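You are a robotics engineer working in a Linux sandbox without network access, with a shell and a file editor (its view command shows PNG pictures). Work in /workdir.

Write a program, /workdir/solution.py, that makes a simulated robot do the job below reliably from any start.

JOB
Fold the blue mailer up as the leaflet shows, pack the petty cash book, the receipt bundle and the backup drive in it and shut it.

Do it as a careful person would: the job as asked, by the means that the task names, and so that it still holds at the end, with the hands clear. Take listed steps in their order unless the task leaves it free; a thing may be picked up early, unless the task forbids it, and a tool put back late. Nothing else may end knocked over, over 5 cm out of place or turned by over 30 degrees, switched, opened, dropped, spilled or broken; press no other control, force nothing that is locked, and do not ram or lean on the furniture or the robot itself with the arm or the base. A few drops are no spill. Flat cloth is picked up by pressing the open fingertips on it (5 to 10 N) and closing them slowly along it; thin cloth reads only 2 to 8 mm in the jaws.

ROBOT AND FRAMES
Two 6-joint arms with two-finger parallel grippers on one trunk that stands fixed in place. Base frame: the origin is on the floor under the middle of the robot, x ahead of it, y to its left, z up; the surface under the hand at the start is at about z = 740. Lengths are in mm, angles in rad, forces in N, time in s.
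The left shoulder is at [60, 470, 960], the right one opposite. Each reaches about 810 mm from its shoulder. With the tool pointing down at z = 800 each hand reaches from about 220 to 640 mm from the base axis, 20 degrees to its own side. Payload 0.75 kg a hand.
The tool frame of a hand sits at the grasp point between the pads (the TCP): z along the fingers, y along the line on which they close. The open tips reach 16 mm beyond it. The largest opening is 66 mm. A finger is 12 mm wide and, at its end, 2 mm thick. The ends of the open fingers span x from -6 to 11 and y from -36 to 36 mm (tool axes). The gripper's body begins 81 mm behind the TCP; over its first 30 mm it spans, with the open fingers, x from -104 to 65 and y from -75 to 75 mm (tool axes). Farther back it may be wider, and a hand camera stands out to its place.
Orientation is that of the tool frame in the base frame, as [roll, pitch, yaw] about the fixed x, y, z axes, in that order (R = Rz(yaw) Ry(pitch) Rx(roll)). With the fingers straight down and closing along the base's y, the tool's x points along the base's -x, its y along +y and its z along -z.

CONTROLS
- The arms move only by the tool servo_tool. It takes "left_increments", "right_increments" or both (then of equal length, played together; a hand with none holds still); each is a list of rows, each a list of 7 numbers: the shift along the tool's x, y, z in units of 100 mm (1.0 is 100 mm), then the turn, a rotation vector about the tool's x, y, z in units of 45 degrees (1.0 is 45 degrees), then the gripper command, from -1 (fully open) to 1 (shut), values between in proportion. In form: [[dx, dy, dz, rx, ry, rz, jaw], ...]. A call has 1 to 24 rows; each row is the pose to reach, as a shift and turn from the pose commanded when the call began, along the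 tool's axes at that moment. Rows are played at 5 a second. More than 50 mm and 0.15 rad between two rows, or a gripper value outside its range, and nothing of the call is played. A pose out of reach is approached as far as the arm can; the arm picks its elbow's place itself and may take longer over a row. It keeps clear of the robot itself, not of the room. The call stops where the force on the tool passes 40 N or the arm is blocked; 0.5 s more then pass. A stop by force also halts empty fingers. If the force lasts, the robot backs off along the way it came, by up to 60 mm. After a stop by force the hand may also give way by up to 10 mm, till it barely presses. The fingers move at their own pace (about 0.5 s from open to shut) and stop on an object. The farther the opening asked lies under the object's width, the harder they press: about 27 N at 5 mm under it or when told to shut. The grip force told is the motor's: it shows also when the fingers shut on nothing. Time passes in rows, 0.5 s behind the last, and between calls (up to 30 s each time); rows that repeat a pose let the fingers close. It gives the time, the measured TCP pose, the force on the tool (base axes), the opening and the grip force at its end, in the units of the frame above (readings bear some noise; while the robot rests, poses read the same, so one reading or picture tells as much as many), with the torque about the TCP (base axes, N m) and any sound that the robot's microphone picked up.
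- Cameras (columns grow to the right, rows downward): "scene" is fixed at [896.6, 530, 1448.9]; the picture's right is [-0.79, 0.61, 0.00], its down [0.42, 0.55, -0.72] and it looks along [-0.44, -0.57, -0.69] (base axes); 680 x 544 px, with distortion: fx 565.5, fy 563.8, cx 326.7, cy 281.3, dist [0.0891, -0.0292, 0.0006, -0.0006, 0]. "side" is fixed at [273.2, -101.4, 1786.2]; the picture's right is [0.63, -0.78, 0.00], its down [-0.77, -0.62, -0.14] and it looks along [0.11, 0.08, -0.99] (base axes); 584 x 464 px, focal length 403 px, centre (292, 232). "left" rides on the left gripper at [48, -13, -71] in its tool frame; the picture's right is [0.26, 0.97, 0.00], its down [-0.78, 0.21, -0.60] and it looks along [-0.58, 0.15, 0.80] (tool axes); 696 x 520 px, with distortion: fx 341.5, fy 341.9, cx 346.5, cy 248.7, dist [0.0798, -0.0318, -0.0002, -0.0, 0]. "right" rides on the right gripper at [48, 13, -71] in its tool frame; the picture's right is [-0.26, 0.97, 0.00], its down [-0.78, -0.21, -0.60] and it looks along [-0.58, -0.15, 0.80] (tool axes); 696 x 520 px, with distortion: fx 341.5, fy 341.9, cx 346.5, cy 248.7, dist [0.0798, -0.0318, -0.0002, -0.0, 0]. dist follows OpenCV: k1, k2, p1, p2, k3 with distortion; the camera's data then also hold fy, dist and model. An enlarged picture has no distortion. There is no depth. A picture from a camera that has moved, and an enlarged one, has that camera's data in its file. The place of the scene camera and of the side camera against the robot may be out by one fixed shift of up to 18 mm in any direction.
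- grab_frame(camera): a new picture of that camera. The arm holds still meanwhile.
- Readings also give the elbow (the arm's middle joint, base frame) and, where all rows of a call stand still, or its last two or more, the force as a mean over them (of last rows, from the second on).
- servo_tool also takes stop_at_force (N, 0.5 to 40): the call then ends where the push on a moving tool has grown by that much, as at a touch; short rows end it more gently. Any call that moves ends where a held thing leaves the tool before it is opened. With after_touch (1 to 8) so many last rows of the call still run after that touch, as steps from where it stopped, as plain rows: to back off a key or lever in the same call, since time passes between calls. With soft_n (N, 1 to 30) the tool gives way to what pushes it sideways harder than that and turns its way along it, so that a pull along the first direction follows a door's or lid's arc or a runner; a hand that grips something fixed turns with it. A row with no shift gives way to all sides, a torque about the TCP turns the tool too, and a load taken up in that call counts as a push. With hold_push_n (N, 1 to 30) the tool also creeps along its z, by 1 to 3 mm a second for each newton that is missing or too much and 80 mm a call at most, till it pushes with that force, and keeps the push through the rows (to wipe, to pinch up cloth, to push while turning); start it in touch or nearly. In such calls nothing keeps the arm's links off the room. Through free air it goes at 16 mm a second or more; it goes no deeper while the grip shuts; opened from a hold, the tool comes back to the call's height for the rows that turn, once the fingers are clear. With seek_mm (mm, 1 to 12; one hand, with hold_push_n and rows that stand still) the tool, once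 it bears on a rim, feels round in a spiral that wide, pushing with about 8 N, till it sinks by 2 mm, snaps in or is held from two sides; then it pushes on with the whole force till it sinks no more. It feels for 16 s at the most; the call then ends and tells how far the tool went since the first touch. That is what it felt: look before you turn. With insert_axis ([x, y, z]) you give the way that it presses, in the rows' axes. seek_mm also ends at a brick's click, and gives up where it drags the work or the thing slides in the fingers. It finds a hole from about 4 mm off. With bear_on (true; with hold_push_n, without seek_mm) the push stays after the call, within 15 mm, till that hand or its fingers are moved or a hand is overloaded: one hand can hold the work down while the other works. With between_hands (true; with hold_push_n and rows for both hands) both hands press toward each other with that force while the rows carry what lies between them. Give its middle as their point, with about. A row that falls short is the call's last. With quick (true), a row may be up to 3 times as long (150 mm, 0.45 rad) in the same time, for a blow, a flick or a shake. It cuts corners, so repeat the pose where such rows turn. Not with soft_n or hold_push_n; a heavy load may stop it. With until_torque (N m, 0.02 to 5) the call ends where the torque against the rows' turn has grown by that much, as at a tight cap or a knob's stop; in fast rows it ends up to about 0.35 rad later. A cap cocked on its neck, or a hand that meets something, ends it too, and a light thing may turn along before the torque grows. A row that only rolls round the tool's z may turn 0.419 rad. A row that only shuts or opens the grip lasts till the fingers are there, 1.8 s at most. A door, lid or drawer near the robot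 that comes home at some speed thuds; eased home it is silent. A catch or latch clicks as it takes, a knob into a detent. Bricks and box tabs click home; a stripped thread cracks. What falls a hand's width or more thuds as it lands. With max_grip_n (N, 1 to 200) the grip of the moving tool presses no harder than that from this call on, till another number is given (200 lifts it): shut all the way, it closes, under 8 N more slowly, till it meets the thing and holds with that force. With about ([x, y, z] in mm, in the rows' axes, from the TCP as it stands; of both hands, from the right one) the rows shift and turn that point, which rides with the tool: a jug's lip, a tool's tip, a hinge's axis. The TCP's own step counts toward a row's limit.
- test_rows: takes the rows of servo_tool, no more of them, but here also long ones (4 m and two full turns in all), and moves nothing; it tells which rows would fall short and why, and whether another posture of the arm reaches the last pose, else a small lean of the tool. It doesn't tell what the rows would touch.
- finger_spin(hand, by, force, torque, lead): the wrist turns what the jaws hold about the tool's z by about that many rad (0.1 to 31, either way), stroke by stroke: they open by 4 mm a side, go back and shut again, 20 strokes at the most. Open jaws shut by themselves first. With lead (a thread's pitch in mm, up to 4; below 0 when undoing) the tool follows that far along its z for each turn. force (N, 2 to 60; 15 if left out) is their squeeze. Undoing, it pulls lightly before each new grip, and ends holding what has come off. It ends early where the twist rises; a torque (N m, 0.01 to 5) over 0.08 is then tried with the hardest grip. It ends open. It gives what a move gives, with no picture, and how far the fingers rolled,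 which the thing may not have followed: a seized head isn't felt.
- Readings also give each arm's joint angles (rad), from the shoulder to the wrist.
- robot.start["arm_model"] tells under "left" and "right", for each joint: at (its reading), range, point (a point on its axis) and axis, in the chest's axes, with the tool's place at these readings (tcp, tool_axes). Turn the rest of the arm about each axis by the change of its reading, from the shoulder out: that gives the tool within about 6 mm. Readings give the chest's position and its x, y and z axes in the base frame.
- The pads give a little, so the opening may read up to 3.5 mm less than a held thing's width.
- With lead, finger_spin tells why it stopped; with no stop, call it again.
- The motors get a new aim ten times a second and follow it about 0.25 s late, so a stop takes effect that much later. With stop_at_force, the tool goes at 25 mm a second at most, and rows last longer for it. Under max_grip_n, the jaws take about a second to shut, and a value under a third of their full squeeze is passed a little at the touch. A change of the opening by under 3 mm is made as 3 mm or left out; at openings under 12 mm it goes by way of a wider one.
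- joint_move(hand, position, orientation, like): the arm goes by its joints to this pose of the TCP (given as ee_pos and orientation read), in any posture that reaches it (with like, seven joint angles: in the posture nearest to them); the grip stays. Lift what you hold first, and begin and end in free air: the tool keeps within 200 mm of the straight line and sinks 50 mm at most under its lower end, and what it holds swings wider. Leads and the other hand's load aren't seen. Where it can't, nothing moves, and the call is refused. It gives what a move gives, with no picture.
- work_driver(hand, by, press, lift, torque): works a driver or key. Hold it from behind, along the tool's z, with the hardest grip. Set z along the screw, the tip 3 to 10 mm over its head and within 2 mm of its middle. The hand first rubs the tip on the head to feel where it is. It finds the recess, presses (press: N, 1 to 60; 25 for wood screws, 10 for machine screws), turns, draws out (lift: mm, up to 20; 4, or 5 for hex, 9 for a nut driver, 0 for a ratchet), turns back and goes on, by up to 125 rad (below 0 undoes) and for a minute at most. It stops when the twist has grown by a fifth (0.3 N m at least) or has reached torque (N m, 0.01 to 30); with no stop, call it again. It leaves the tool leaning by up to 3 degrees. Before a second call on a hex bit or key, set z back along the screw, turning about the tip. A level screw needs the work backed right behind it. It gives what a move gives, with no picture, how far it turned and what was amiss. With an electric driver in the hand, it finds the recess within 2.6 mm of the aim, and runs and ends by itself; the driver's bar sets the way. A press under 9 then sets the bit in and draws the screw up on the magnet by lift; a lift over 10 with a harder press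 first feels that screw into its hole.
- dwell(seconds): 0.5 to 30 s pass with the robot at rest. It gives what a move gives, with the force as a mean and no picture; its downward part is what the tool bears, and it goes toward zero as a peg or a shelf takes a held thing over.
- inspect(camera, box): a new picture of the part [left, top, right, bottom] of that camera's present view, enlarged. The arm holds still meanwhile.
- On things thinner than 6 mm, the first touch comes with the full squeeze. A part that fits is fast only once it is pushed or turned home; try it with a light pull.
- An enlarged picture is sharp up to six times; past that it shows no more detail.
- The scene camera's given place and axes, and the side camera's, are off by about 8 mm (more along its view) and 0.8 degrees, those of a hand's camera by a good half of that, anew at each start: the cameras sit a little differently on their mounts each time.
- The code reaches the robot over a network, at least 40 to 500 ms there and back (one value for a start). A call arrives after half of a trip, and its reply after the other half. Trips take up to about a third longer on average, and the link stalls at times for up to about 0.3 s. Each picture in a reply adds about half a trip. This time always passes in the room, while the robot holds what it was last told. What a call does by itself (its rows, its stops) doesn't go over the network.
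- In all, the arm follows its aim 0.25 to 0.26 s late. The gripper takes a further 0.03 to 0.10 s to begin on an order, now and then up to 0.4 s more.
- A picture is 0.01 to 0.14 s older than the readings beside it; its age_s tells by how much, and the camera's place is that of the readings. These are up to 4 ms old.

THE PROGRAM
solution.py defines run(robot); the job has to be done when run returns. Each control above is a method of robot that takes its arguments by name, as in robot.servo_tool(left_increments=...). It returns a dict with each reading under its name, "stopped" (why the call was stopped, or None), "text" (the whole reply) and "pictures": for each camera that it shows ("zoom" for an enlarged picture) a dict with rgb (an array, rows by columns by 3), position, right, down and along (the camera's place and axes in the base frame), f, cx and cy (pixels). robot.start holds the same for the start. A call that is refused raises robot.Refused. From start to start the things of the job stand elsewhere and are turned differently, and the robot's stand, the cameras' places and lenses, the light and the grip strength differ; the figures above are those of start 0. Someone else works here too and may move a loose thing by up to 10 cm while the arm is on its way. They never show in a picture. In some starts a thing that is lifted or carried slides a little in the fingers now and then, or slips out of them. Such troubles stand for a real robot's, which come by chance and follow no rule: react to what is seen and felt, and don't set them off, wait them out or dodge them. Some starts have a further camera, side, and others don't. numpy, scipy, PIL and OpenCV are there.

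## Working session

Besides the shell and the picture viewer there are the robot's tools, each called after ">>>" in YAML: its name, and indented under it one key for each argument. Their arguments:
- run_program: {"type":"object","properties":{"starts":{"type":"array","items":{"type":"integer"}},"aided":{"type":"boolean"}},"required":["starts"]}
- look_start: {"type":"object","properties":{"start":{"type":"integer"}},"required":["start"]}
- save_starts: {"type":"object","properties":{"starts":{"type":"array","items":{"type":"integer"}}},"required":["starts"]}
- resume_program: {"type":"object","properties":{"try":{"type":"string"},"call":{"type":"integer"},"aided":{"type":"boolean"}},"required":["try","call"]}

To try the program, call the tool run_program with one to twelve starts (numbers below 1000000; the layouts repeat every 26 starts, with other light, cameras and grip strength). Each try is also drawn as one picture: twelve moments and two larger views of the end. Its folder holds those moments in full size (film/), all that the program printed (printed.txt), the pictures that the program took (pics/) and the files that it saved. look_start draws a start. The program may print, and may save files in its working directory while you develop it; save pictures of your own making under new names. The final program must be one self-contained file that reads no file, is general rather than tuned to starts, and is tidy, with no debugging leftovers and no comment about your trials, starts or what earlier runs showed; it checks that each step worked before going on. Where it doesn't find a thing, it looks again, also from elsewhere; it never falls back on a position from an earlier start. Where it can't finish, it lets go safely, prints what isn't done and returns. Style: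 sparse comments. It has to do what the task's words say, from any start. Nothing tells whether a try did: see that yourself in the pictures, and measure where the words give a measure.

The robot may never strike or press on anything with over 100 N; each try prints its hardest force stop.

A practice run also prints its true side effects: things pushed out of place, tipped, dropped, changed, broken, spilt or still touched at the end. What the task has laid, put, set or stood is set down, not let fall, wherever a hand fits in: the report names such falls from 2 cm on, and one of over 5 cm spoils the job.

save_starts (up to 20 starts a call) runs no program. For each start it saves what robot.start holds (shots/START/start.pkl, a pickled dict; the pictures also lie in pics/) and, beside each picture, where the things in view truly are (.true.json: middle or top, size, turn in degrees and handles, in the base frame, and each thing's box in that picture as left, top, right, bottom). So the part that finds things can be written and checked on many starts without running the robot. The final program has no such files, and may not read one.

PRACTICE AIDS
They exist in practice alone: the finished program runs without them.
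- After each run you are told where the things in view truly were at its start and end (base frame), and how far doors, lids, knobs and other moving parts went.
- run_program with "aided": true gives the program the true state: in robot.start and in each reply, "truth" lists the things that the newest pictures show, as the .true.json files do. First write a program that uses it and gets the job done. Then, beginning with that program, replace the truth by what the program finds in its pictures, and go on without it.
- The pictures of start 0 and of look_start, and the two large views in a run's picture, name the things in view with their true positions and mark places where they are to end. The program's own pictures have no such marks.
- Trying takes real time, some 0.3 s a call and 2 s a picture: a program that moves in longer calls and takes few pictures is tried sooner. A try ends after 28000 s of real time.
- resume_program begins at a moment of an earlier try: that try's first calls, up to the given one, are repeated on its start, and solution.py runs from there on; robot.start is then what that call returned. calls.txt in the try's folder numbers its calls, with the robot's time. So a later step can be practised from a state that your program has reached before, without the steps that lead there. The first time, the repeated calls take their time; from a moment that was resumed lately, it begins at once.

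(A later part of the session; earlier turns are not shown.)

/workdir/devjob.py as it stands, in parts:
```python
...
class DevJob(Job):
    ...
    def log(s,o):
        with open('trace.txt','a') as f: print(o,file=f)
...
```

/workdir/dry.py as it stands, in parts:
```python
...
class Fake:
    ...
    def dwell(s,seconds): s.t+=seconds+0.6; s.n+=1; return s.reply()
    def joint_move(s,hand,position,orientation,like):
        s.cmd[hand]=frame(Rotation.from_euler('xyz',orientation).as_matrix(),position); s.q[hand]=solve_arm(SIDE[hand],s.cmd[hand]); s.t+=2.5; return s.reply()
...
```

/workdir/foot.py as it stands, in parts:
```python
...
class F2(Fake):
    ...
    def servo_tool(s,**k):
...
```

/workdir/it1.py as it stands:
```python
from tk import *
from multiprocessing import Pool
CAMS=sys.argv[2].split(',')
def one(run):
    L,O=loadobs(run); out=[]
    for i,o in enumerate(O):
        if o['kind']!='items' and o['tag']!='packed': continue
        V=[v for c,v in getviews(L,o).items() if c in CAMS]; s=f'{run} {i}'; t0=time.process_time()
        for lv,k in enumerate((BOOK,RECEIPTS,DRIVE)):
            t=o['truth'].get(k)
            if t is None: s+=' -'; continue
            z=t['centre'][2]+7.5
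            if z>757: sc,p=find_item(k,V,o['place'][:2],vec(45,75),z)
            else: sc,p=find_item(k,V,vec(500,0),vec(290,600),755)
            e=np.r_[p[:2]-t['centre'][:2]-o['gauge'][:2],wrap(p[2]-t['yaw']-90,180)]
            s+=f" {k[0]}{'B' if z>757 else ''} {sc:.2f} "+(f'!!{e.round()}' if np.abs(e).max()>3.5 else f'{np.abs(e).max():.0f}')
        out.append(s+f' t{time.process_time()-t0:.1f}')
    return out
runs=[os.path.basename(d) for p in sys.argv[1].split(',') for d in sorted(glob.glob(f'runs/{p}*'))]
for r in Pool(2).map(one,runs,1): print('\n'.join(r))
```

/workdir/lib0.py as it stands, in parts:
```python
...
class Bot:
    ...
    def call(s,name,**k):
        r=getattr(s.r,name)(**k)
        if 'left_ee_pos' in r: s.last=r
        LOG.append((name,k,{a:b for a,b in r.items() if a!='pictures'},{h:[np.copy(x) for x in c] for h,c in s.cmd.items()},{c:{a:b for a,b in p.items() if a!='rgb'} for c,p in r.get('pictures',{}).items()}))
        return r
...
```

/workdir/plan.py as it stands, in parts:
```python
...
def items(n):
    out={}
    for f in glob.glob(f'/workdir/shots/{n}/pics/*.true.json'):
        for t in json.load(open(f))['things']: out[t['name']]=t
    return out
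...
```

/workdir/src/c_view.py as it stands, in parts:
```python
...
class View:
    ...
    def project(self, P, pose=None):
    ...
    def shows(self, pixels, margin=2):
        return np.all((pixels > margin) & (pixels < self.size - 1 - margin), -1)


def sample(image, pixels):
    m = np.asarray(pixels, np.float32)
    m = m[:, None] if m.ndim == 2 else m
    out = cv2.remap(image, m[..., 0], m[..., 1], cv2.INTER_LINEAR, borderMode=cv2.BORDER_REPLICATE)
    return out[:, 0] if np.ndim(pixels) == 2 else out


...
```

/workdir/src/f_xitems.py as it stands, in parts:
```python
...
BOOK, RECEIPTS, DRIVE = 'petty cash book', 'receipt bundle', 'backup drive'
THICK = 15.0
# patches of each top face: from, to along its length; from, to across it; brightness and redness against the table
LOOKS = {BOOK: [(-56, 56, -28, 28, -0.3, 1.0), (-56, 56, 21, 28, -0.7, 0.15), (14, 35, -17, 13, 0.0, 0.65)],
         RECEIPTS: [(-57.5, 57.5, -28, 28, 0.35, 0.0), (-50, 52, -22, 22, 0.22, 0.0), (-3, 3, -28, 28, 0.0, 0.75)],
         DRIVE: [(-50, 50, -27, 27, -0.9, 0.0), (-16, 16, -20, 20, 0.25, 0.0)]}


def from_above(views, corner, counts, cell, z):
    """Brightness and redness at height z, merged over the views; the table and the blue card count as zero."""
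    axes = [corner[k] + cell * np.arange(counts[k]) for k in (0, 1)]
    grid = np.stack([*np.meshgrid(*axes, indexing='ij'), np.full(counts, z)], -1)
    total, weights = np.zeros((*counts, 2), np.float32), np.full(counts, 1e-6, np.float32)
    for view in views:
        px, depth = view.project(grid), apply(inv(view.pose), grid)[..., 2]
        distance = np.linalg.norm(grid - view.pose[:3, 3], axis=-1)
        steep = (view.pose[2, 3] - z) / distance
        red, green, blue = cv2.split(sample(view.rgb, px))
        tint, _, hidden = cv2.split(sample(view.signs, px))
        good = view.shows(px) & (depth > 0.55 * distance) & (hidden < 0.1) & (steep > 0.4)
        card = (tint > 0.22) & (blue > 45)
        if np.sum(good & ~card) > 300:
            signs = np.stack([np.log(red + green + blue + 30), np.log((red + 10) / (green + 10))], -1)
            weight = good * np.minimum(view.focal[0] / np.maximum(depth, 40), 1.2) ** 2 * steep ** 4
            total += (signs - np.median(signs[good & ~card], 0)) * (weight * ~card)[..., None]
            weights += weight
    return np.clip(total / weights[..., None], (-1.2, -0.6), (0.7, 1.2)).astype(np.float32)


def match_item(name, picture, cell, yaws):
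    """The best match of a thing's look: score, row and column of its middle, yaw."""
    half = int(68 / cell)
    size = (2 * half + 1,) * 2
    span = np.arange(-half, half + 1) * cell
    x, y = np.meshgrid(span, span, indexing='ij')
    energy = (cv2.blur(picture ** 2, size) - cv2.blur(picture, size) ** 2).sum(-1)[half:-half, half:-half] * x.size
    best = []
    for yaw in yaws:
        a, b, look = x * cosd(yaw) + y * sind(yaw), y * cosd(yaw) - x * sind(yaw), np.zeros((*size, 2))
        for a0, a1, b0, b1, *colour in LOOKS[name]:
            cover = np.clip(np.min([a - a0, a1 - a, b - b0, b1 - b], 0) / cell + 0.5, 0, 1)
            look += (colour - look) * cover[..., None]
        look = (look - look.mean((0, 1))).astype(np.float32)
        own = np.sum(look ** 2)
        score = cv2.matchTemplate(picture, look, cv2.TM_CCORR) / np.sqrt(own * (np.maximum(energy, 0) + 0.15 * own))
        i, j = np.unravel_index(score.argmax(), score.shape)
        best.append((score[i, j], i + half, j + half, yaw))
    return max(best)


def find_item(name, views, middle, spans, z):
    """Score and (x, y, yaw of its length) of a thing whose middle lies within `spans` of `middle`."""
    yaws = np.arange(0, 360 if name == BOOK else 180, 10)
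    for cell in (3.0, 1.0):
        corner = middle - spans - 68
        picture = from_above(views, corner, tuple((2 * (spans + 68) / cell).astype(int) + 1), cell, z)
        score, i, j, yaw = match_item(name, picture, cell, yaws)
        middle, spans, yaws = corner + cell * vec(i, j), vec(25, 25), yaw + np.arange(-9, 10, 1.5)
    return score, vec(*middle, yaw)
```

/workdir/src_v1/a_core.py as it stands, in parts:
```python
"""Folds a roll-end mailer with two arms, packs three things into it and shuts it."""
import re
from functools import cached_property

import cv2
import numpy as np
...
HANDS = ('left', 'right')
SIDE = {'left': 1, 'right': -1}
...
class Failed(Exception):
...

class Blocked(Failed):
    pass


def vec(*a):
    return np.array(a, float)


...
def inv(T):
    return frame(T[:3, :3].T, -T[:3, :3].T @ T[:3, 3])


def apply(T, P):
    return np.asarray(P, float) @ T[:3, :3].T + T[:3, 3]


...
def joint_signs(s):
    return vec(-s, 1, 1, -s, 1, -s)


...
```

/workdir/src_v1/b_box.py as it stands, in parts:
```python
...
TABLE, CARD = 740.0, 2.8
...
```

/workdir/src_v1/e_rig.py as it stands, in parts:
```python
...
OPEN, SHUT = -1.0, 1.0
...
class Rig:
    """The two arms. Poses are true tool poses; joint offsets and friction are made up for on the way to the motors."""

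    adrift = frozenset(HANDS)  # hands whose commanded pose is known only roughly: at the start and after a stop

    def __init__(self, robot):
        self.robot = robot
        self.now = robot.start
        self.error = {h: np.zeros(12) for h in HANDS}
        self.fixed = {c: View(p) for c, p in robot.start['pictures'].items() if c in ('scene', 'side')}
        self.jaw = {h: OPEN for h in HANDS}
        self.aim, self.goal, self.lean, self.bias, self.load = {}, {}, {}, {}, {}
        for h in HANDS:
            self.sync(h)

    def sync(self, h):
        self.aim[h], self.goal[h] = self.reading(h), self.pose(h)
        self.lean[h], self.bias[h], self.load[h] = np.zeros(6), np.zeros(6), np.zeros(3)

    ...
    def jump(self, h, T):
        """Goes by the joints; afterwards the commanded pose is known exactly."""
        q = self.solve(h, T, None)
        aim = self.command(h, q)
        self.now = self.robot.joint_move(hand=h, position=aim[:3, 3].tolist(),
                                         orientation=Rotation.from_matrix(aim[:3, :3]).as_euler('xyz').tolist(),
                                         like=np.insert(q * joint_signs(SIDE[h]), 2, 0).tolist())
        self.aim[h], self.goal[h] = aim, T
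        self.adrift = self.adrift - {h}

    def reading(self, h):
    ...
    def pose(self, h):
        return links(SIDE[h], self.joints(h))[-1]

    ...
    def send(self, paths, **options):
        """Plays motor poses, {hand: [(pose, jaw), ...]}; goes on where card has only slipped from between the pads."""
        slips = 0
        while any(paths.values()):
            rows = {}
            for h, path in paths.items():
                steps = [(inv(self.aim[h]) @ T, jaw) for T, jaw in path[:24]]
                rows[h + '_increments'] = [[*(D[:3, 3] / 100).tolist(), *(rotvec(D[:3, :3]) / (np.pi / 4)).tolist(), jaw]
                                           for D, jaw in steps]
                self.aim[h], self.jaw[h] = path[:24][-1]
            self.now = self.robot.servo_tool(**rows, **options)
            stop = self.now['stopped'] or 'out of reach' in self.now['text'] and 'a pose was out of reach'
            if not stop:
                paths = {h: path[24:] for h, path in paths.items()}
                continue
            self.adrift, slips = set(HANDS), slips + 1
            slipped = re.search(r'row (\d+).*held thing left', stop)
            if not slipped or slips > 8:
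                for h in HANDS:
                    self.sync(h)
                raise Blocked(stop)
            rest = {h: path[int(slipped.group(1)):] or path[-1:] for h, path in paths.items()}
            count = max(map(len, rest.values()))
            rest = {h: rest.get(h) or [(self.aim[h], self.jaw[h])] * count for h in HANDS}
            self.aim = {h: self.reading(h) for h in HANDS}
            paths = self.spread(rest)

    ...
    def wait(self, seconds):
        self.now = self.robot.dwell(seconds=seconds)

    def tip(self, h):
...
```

View /workdir/tmp/a.png

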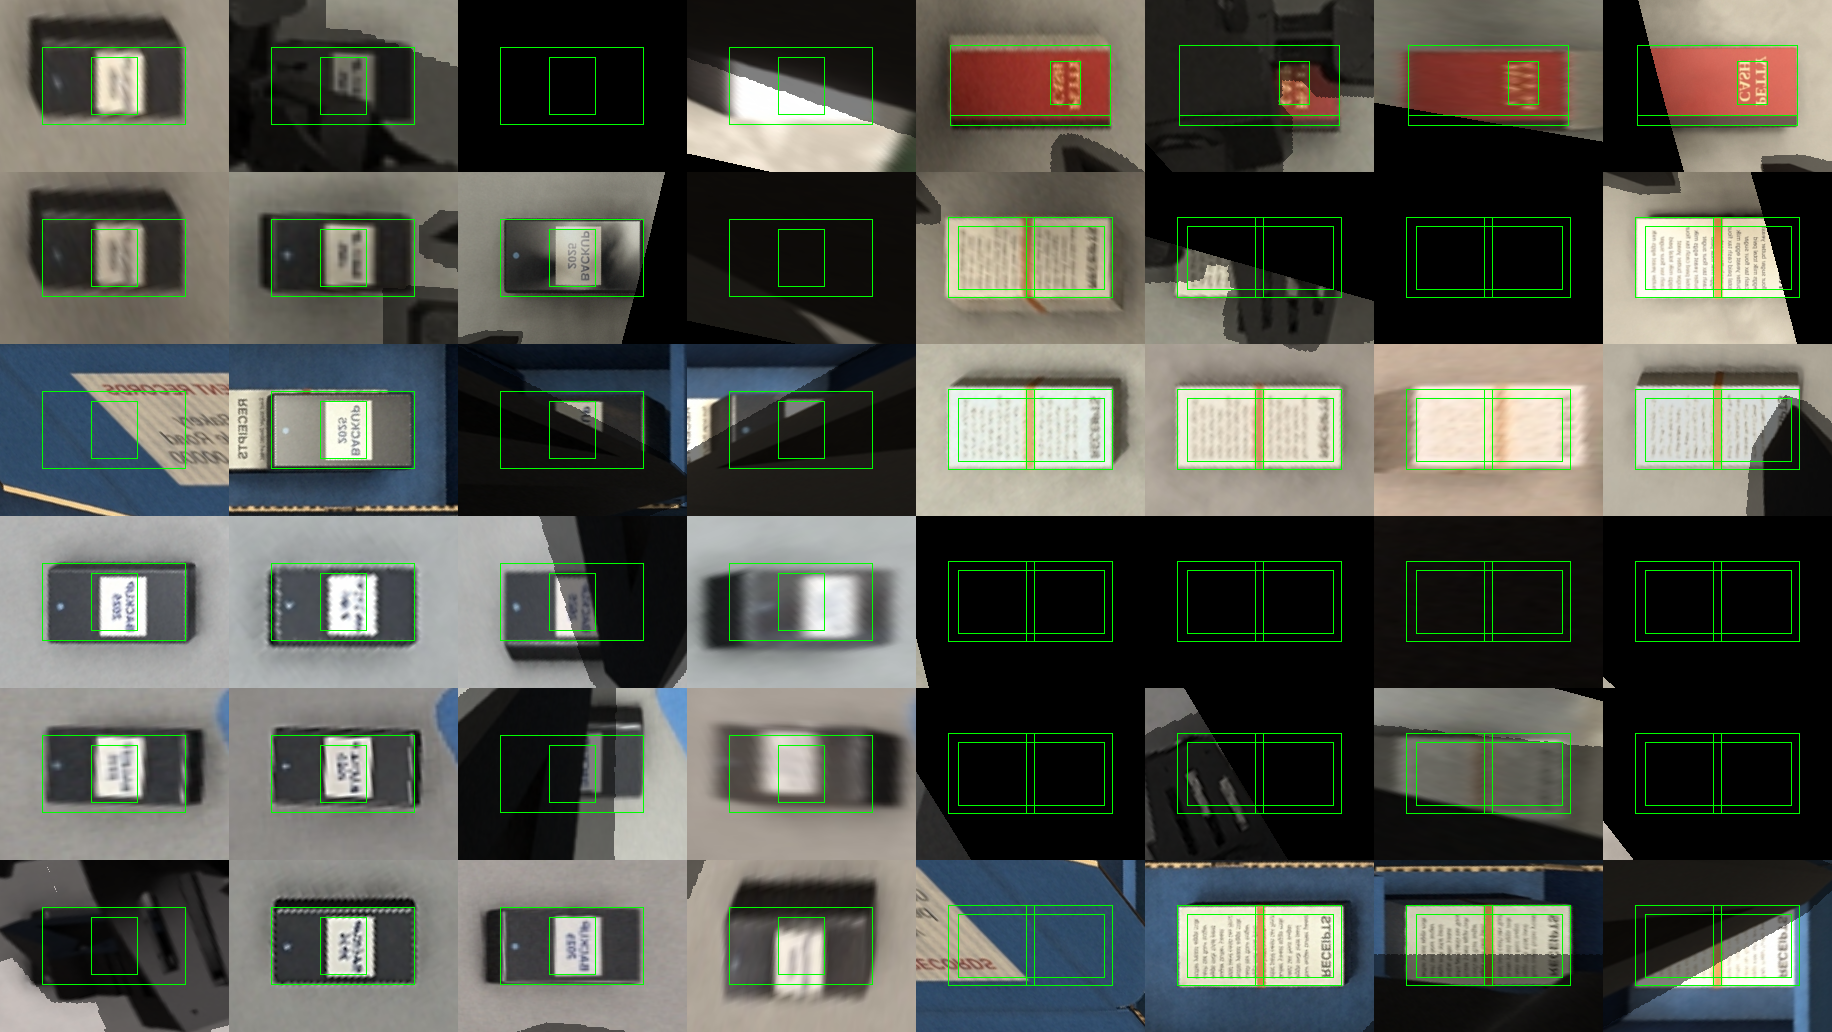

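```bash
cd /workdir; python3 - <<'E'
s=open('src/a_core.py').read()
s=s.replace("import re\nfrom functools import cached_property\n","import re\nfrom contextlib import suppress\nfrom functools import cached_property\n")
s=s.replace("class Blocked(Failed):\n    pass\n\n\n","")
open('src/a_core.py','w').write(s)

s=open('src/e_rig.py').read()
s=s.replace('''    adrift = frozenset(HANDS)  # hands whose commanded pose is known only roughly: at the start and after a stop

''','')
s=s.replace('''        self.jaw = {h: OPEN for h in HANDS}
''','''        self.jaw = {h: OPEN for h in HANDS}
        self.adrift = set(HANDS)  # hands whose commanded pose is known only roughly: at the start and after a stop
        self.clicks = 0
''')
s=s.replace('''    def sync(self, h):''','''    def call(self, control, **arguments):
        try:
            self.now = getattr(self.robot, control)(**arguments)
        except self.robot.Refused as refusal:
            self.goal = {h: self.pose(h) for h in HANDS}
            raise Failed(f'the robot refused: {refusal}') from None
        self.clicks += ''.join(re.findall(r'heard:.*', self.now['text'])).count('click')

    def sync(self, h):''')
s=s.replace('''        self.now = self.robot.joint_move(hand=h, position=aim[:3, 3].tolist(),
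                                         orientation=Rotation.from_matrix(aim[:3, :3]).as_euler('xyz').tolist(),
                                         like=np.insert(q * joint_signs(SIDE[h]), 2, 0).tolist())
        self.aim[h], self.goal[h] = aim, T
        self.adrift = self.adrift - {h}
''','''        self.call('joint_move', hand=h, position=aim[:3, 3].tolist(),
                  orientation=Rotation.from_matrix(aim[:3, :3]).as_euler('xyz').tolist(),
                  like=np.insert(q * joint_signs(SIDE[h]), 2, 0).tolist())
        if self.now['stopped']:
            self.halt(self.now['stopped'])
        self.aim[h], self.goal[h] = aim, T
        self.adrift.discard(h)

    def halt(self, why):
        self.adrift = set(HANDS)
        for h in HANDS:
            self.sync(h)
        raise Failed(why)
''')
s=s.replace('''                                           for D, jaw in steps]
                self.aim[h], self.jaw[h] = path[:24][-1]
            self.now = self.robot.servo_tool(**rows, **options)
''','''                                           for D, jaw in steps]
            self.call('servo_tool', **rows, **options)
            for h, path in paths.items():
                self.aim[h], self.jaw[h] = path[:24][-1]
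''')
s=s.replace('''                for h in HANDS:
                    self.sync(h)
                raise Blocked(stop)
''','''                self.halt(stop)
''')
s=s.replace("        self.now = self.robot.dwell(seconds=seconds)\n","        self.call('dwell', seconds=seconds)\n")
open('src/e_rig.py','w').write(s)

s=open('src/f_xitems.py').read()
s=s.replace("(-16, 16, -20, 20, 0.25, 0.0)","(-17, 17, -21, 21, 0.25, 0.0)")
s=s.replace("THICK = 15.0\n","THINGS, THICK = (BOOK, RECEIPTS, DRIVE), 15.0\n")
a=s.index('def from_above'); b=s.index('def match_item')
s=s[:a]+'''def seen_at(view, points):
    """Brightness and redness at points, whether it is blue card, and how much the view of each is worth."""
    px, depth = view.project(points), apply(inv(view.pose), points)[..., 2]
    distance = np.linalg.norm(points - view.pose[:3, 3], axis=-1)
    steep = (view.pose[2, 3] - points[..., 2]) / distance
    red, green, blue = cv2.split(sample(view.rgb, px))
    tint, _, hidden = cv2.split(sample(view.signs, px))
    good = view.shows(px) & (depth > 0.55 * distance) & (hidden < 0.1) & (steep > 0.4)
    return (np.stack([np.log(red + green + blue + 30), np.log((red + 10) / (green + 10))], -1),
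            (tint > 0.22) & (blue > 45), good * np.minimum(view.focal[0] / np.maximum(depth, 40), 1.2) ** 2 * steep ** 4)


def from_above(views, middle, spans, cell, z):
    """Brightness and redness at height z, merged over the views; the table and the blue card count as zero."""
    def grid(spans, cell):
        axes = [m + np.arange(-int(a / cell), int(a / cell) + 1) * cell for m, a in zip(middle, spans)]
        return np.stack(np.meshgrid(*axes, [z], indexing='ij'), -1)[:, :, 0]
    points, around = grid(spans, cell), grid(np.maximum(spans, 200), 6)
    total, weights = np.zeros((*points.shape[:2], 2)), np.full(points.shape[:2], 1e-6)
    for view in views:
        signs, card, weight = seen_at(view, around)
        table = signs[(weight > 0) & ~card]
        if len(table) > 100:
            signs, card, weight = seen_at(view, points)
            total += (signs - np.median(table, 0)) * (weight * ~card)[..., None]
            weights += weight
    return points, np.clip(total / weights[..., None], (-1.2, -0.6), (0.7, 1.2)).astype(np.float32)


'''+s[b:]
a=s.index('def find_item')
s=s[:a]+'''def find_item(name, views, middle, spans, z=TABLE + THICK):
    """Score and (x, y, yaw of its length) of a thing whose middle lies within `spans` of `middle`."""
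    yaws = np.arange(0, 360 if name == BOOK else 180, 10)
    for cell in (3.0, 1.0):
        points, picture = from_above(views, middle, np.add(spans, 68), cell, z)
        score, i, j, yaw = match_item(name, picture, cell, yaws)
        middle, spans, yaws = points[i, j, :2], (12, 12), yaw + np.arange(-9, 10, 1.5)
    return score, vec(*middle, yaw)
'''
open('src/f_xitems.py','w').write(s)
E
for c in scene,side,left,right ; do python3 it1.py 036,045 $c | cut -c1-130 | sed 's/_start//' | awk 'NR%2==1 || /045/'; done; grep -n "THINGS\|Blocked" src/*.py
```

```text
0360 1 p 0.77 1 r 0.64 !![2. 4. 1.] b 0.78 !![-1.  6.  0.] t1.0
0360 3 p 0.85 1 r 0.67 !![ 4. -1. -0.] b 0.70 !![-5.  4. -6.] t0.9
03613 1 p 0.84 !![-3. -5.  0.] r 0.68 3 b 0.73 !![-1. -6. -2.] t1.0
03613 3 p 0.84 !![-3. -5.  0.] r 0.67 !![-4. -1.  0.] b 0.61 !![ 3. -5. -2.] t0.9
03615 1 p 0.81 3 r 0.56 2 b 0.75 3 t1.0
03615 3 p 0.81 3 r 0.36 !![-71. 241.  -7.] b 0.46 !![ 1.  4. -6.] t1.0
03617 1 p 0.72 2 r 0.62 !![5. 4. 0.] b 0.83 !![-6. -0.  2.] t1.0
03617 3 p 0.76 2 r 0.33 !![ 106. 1039.  -83.] b 0.63 !![-8. -2.  0.] t1.0
0362 1 p 0.78 3 r 0.63 2 b 0.68 3 t1.0
0362 3 p 0.83 3 r 0.68 2 b 0.43 !![-0. -0. -6.] t1.0
0363 1 p 0.77 !![-4. -4. -1.] r 0.60 2 b 0.65 !![-3. -5.  0.] t1.0
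0363 3 p 0.78 !![-4. -4. -1.] r 0.68 3 b 0.44 !![ 0. -7. -7.] t1.0
0364 1 p 0.82 3 r 0.63 3 b 0.70 3 t1.0
0364 3 p 0.82 3 r 0.62 2 b 0.73 !![ 4. -1.  0.] t0.9
0368 1 p 0.70 !![-4. -4. -1.] r 0.60 3 b 0.74 !![-5. -1. -1.] t1.0
0368 3 p 0.70 !![-4. -5.  0.] r 0.36 !![-77. 780. -34.] b 0.62 3 t0.9
0452 9 p 0.85 3 r 0.76 2 b 0.59 !![10. -3.  9.] t0.9
0452 10 p 0.76 2 r 0.56 2 b 0.59 !![ 6. -0.  4.] t0.9
0452 13 pB 0.62 1 r 0.35 !![-90. 711. -42.] b 0.39 !![  25. -317.   22.] t0.6
0452 14 pB 0.63 2 r 0.75 2 b 0.60 !![ 6. -0.  4.] t0.6
0452 15 pB 0.63 2 r 0.52 1 b 0.60 !![ 6. -0.  4.] t0.6
0452 18 pB 0.12 !![-49.  -2.  -6.] rB 0.47 1 b 0.40 !![  15. -383.   26.] t0.4
0452 19 pB 0.13 !![-37.  38.  -2.] rB 0.50 0 b 0.60 !![ 6. -0.  4.] t0.4
0452 20 pB 0.13 !![-16.  91.  81.] rB 0.49 1 b 0.60 2 t0.4
0452 23 pB 0.14 !![50. -5.  0.] rB 0.27 !![  8. -65.  87.] bB 0.39 !![47. 54. -3.] t0.3
src/f_xitems.py:6:THINGS, THICK = (BOOK, RECEIPTS, DRIVE), 15.0
```

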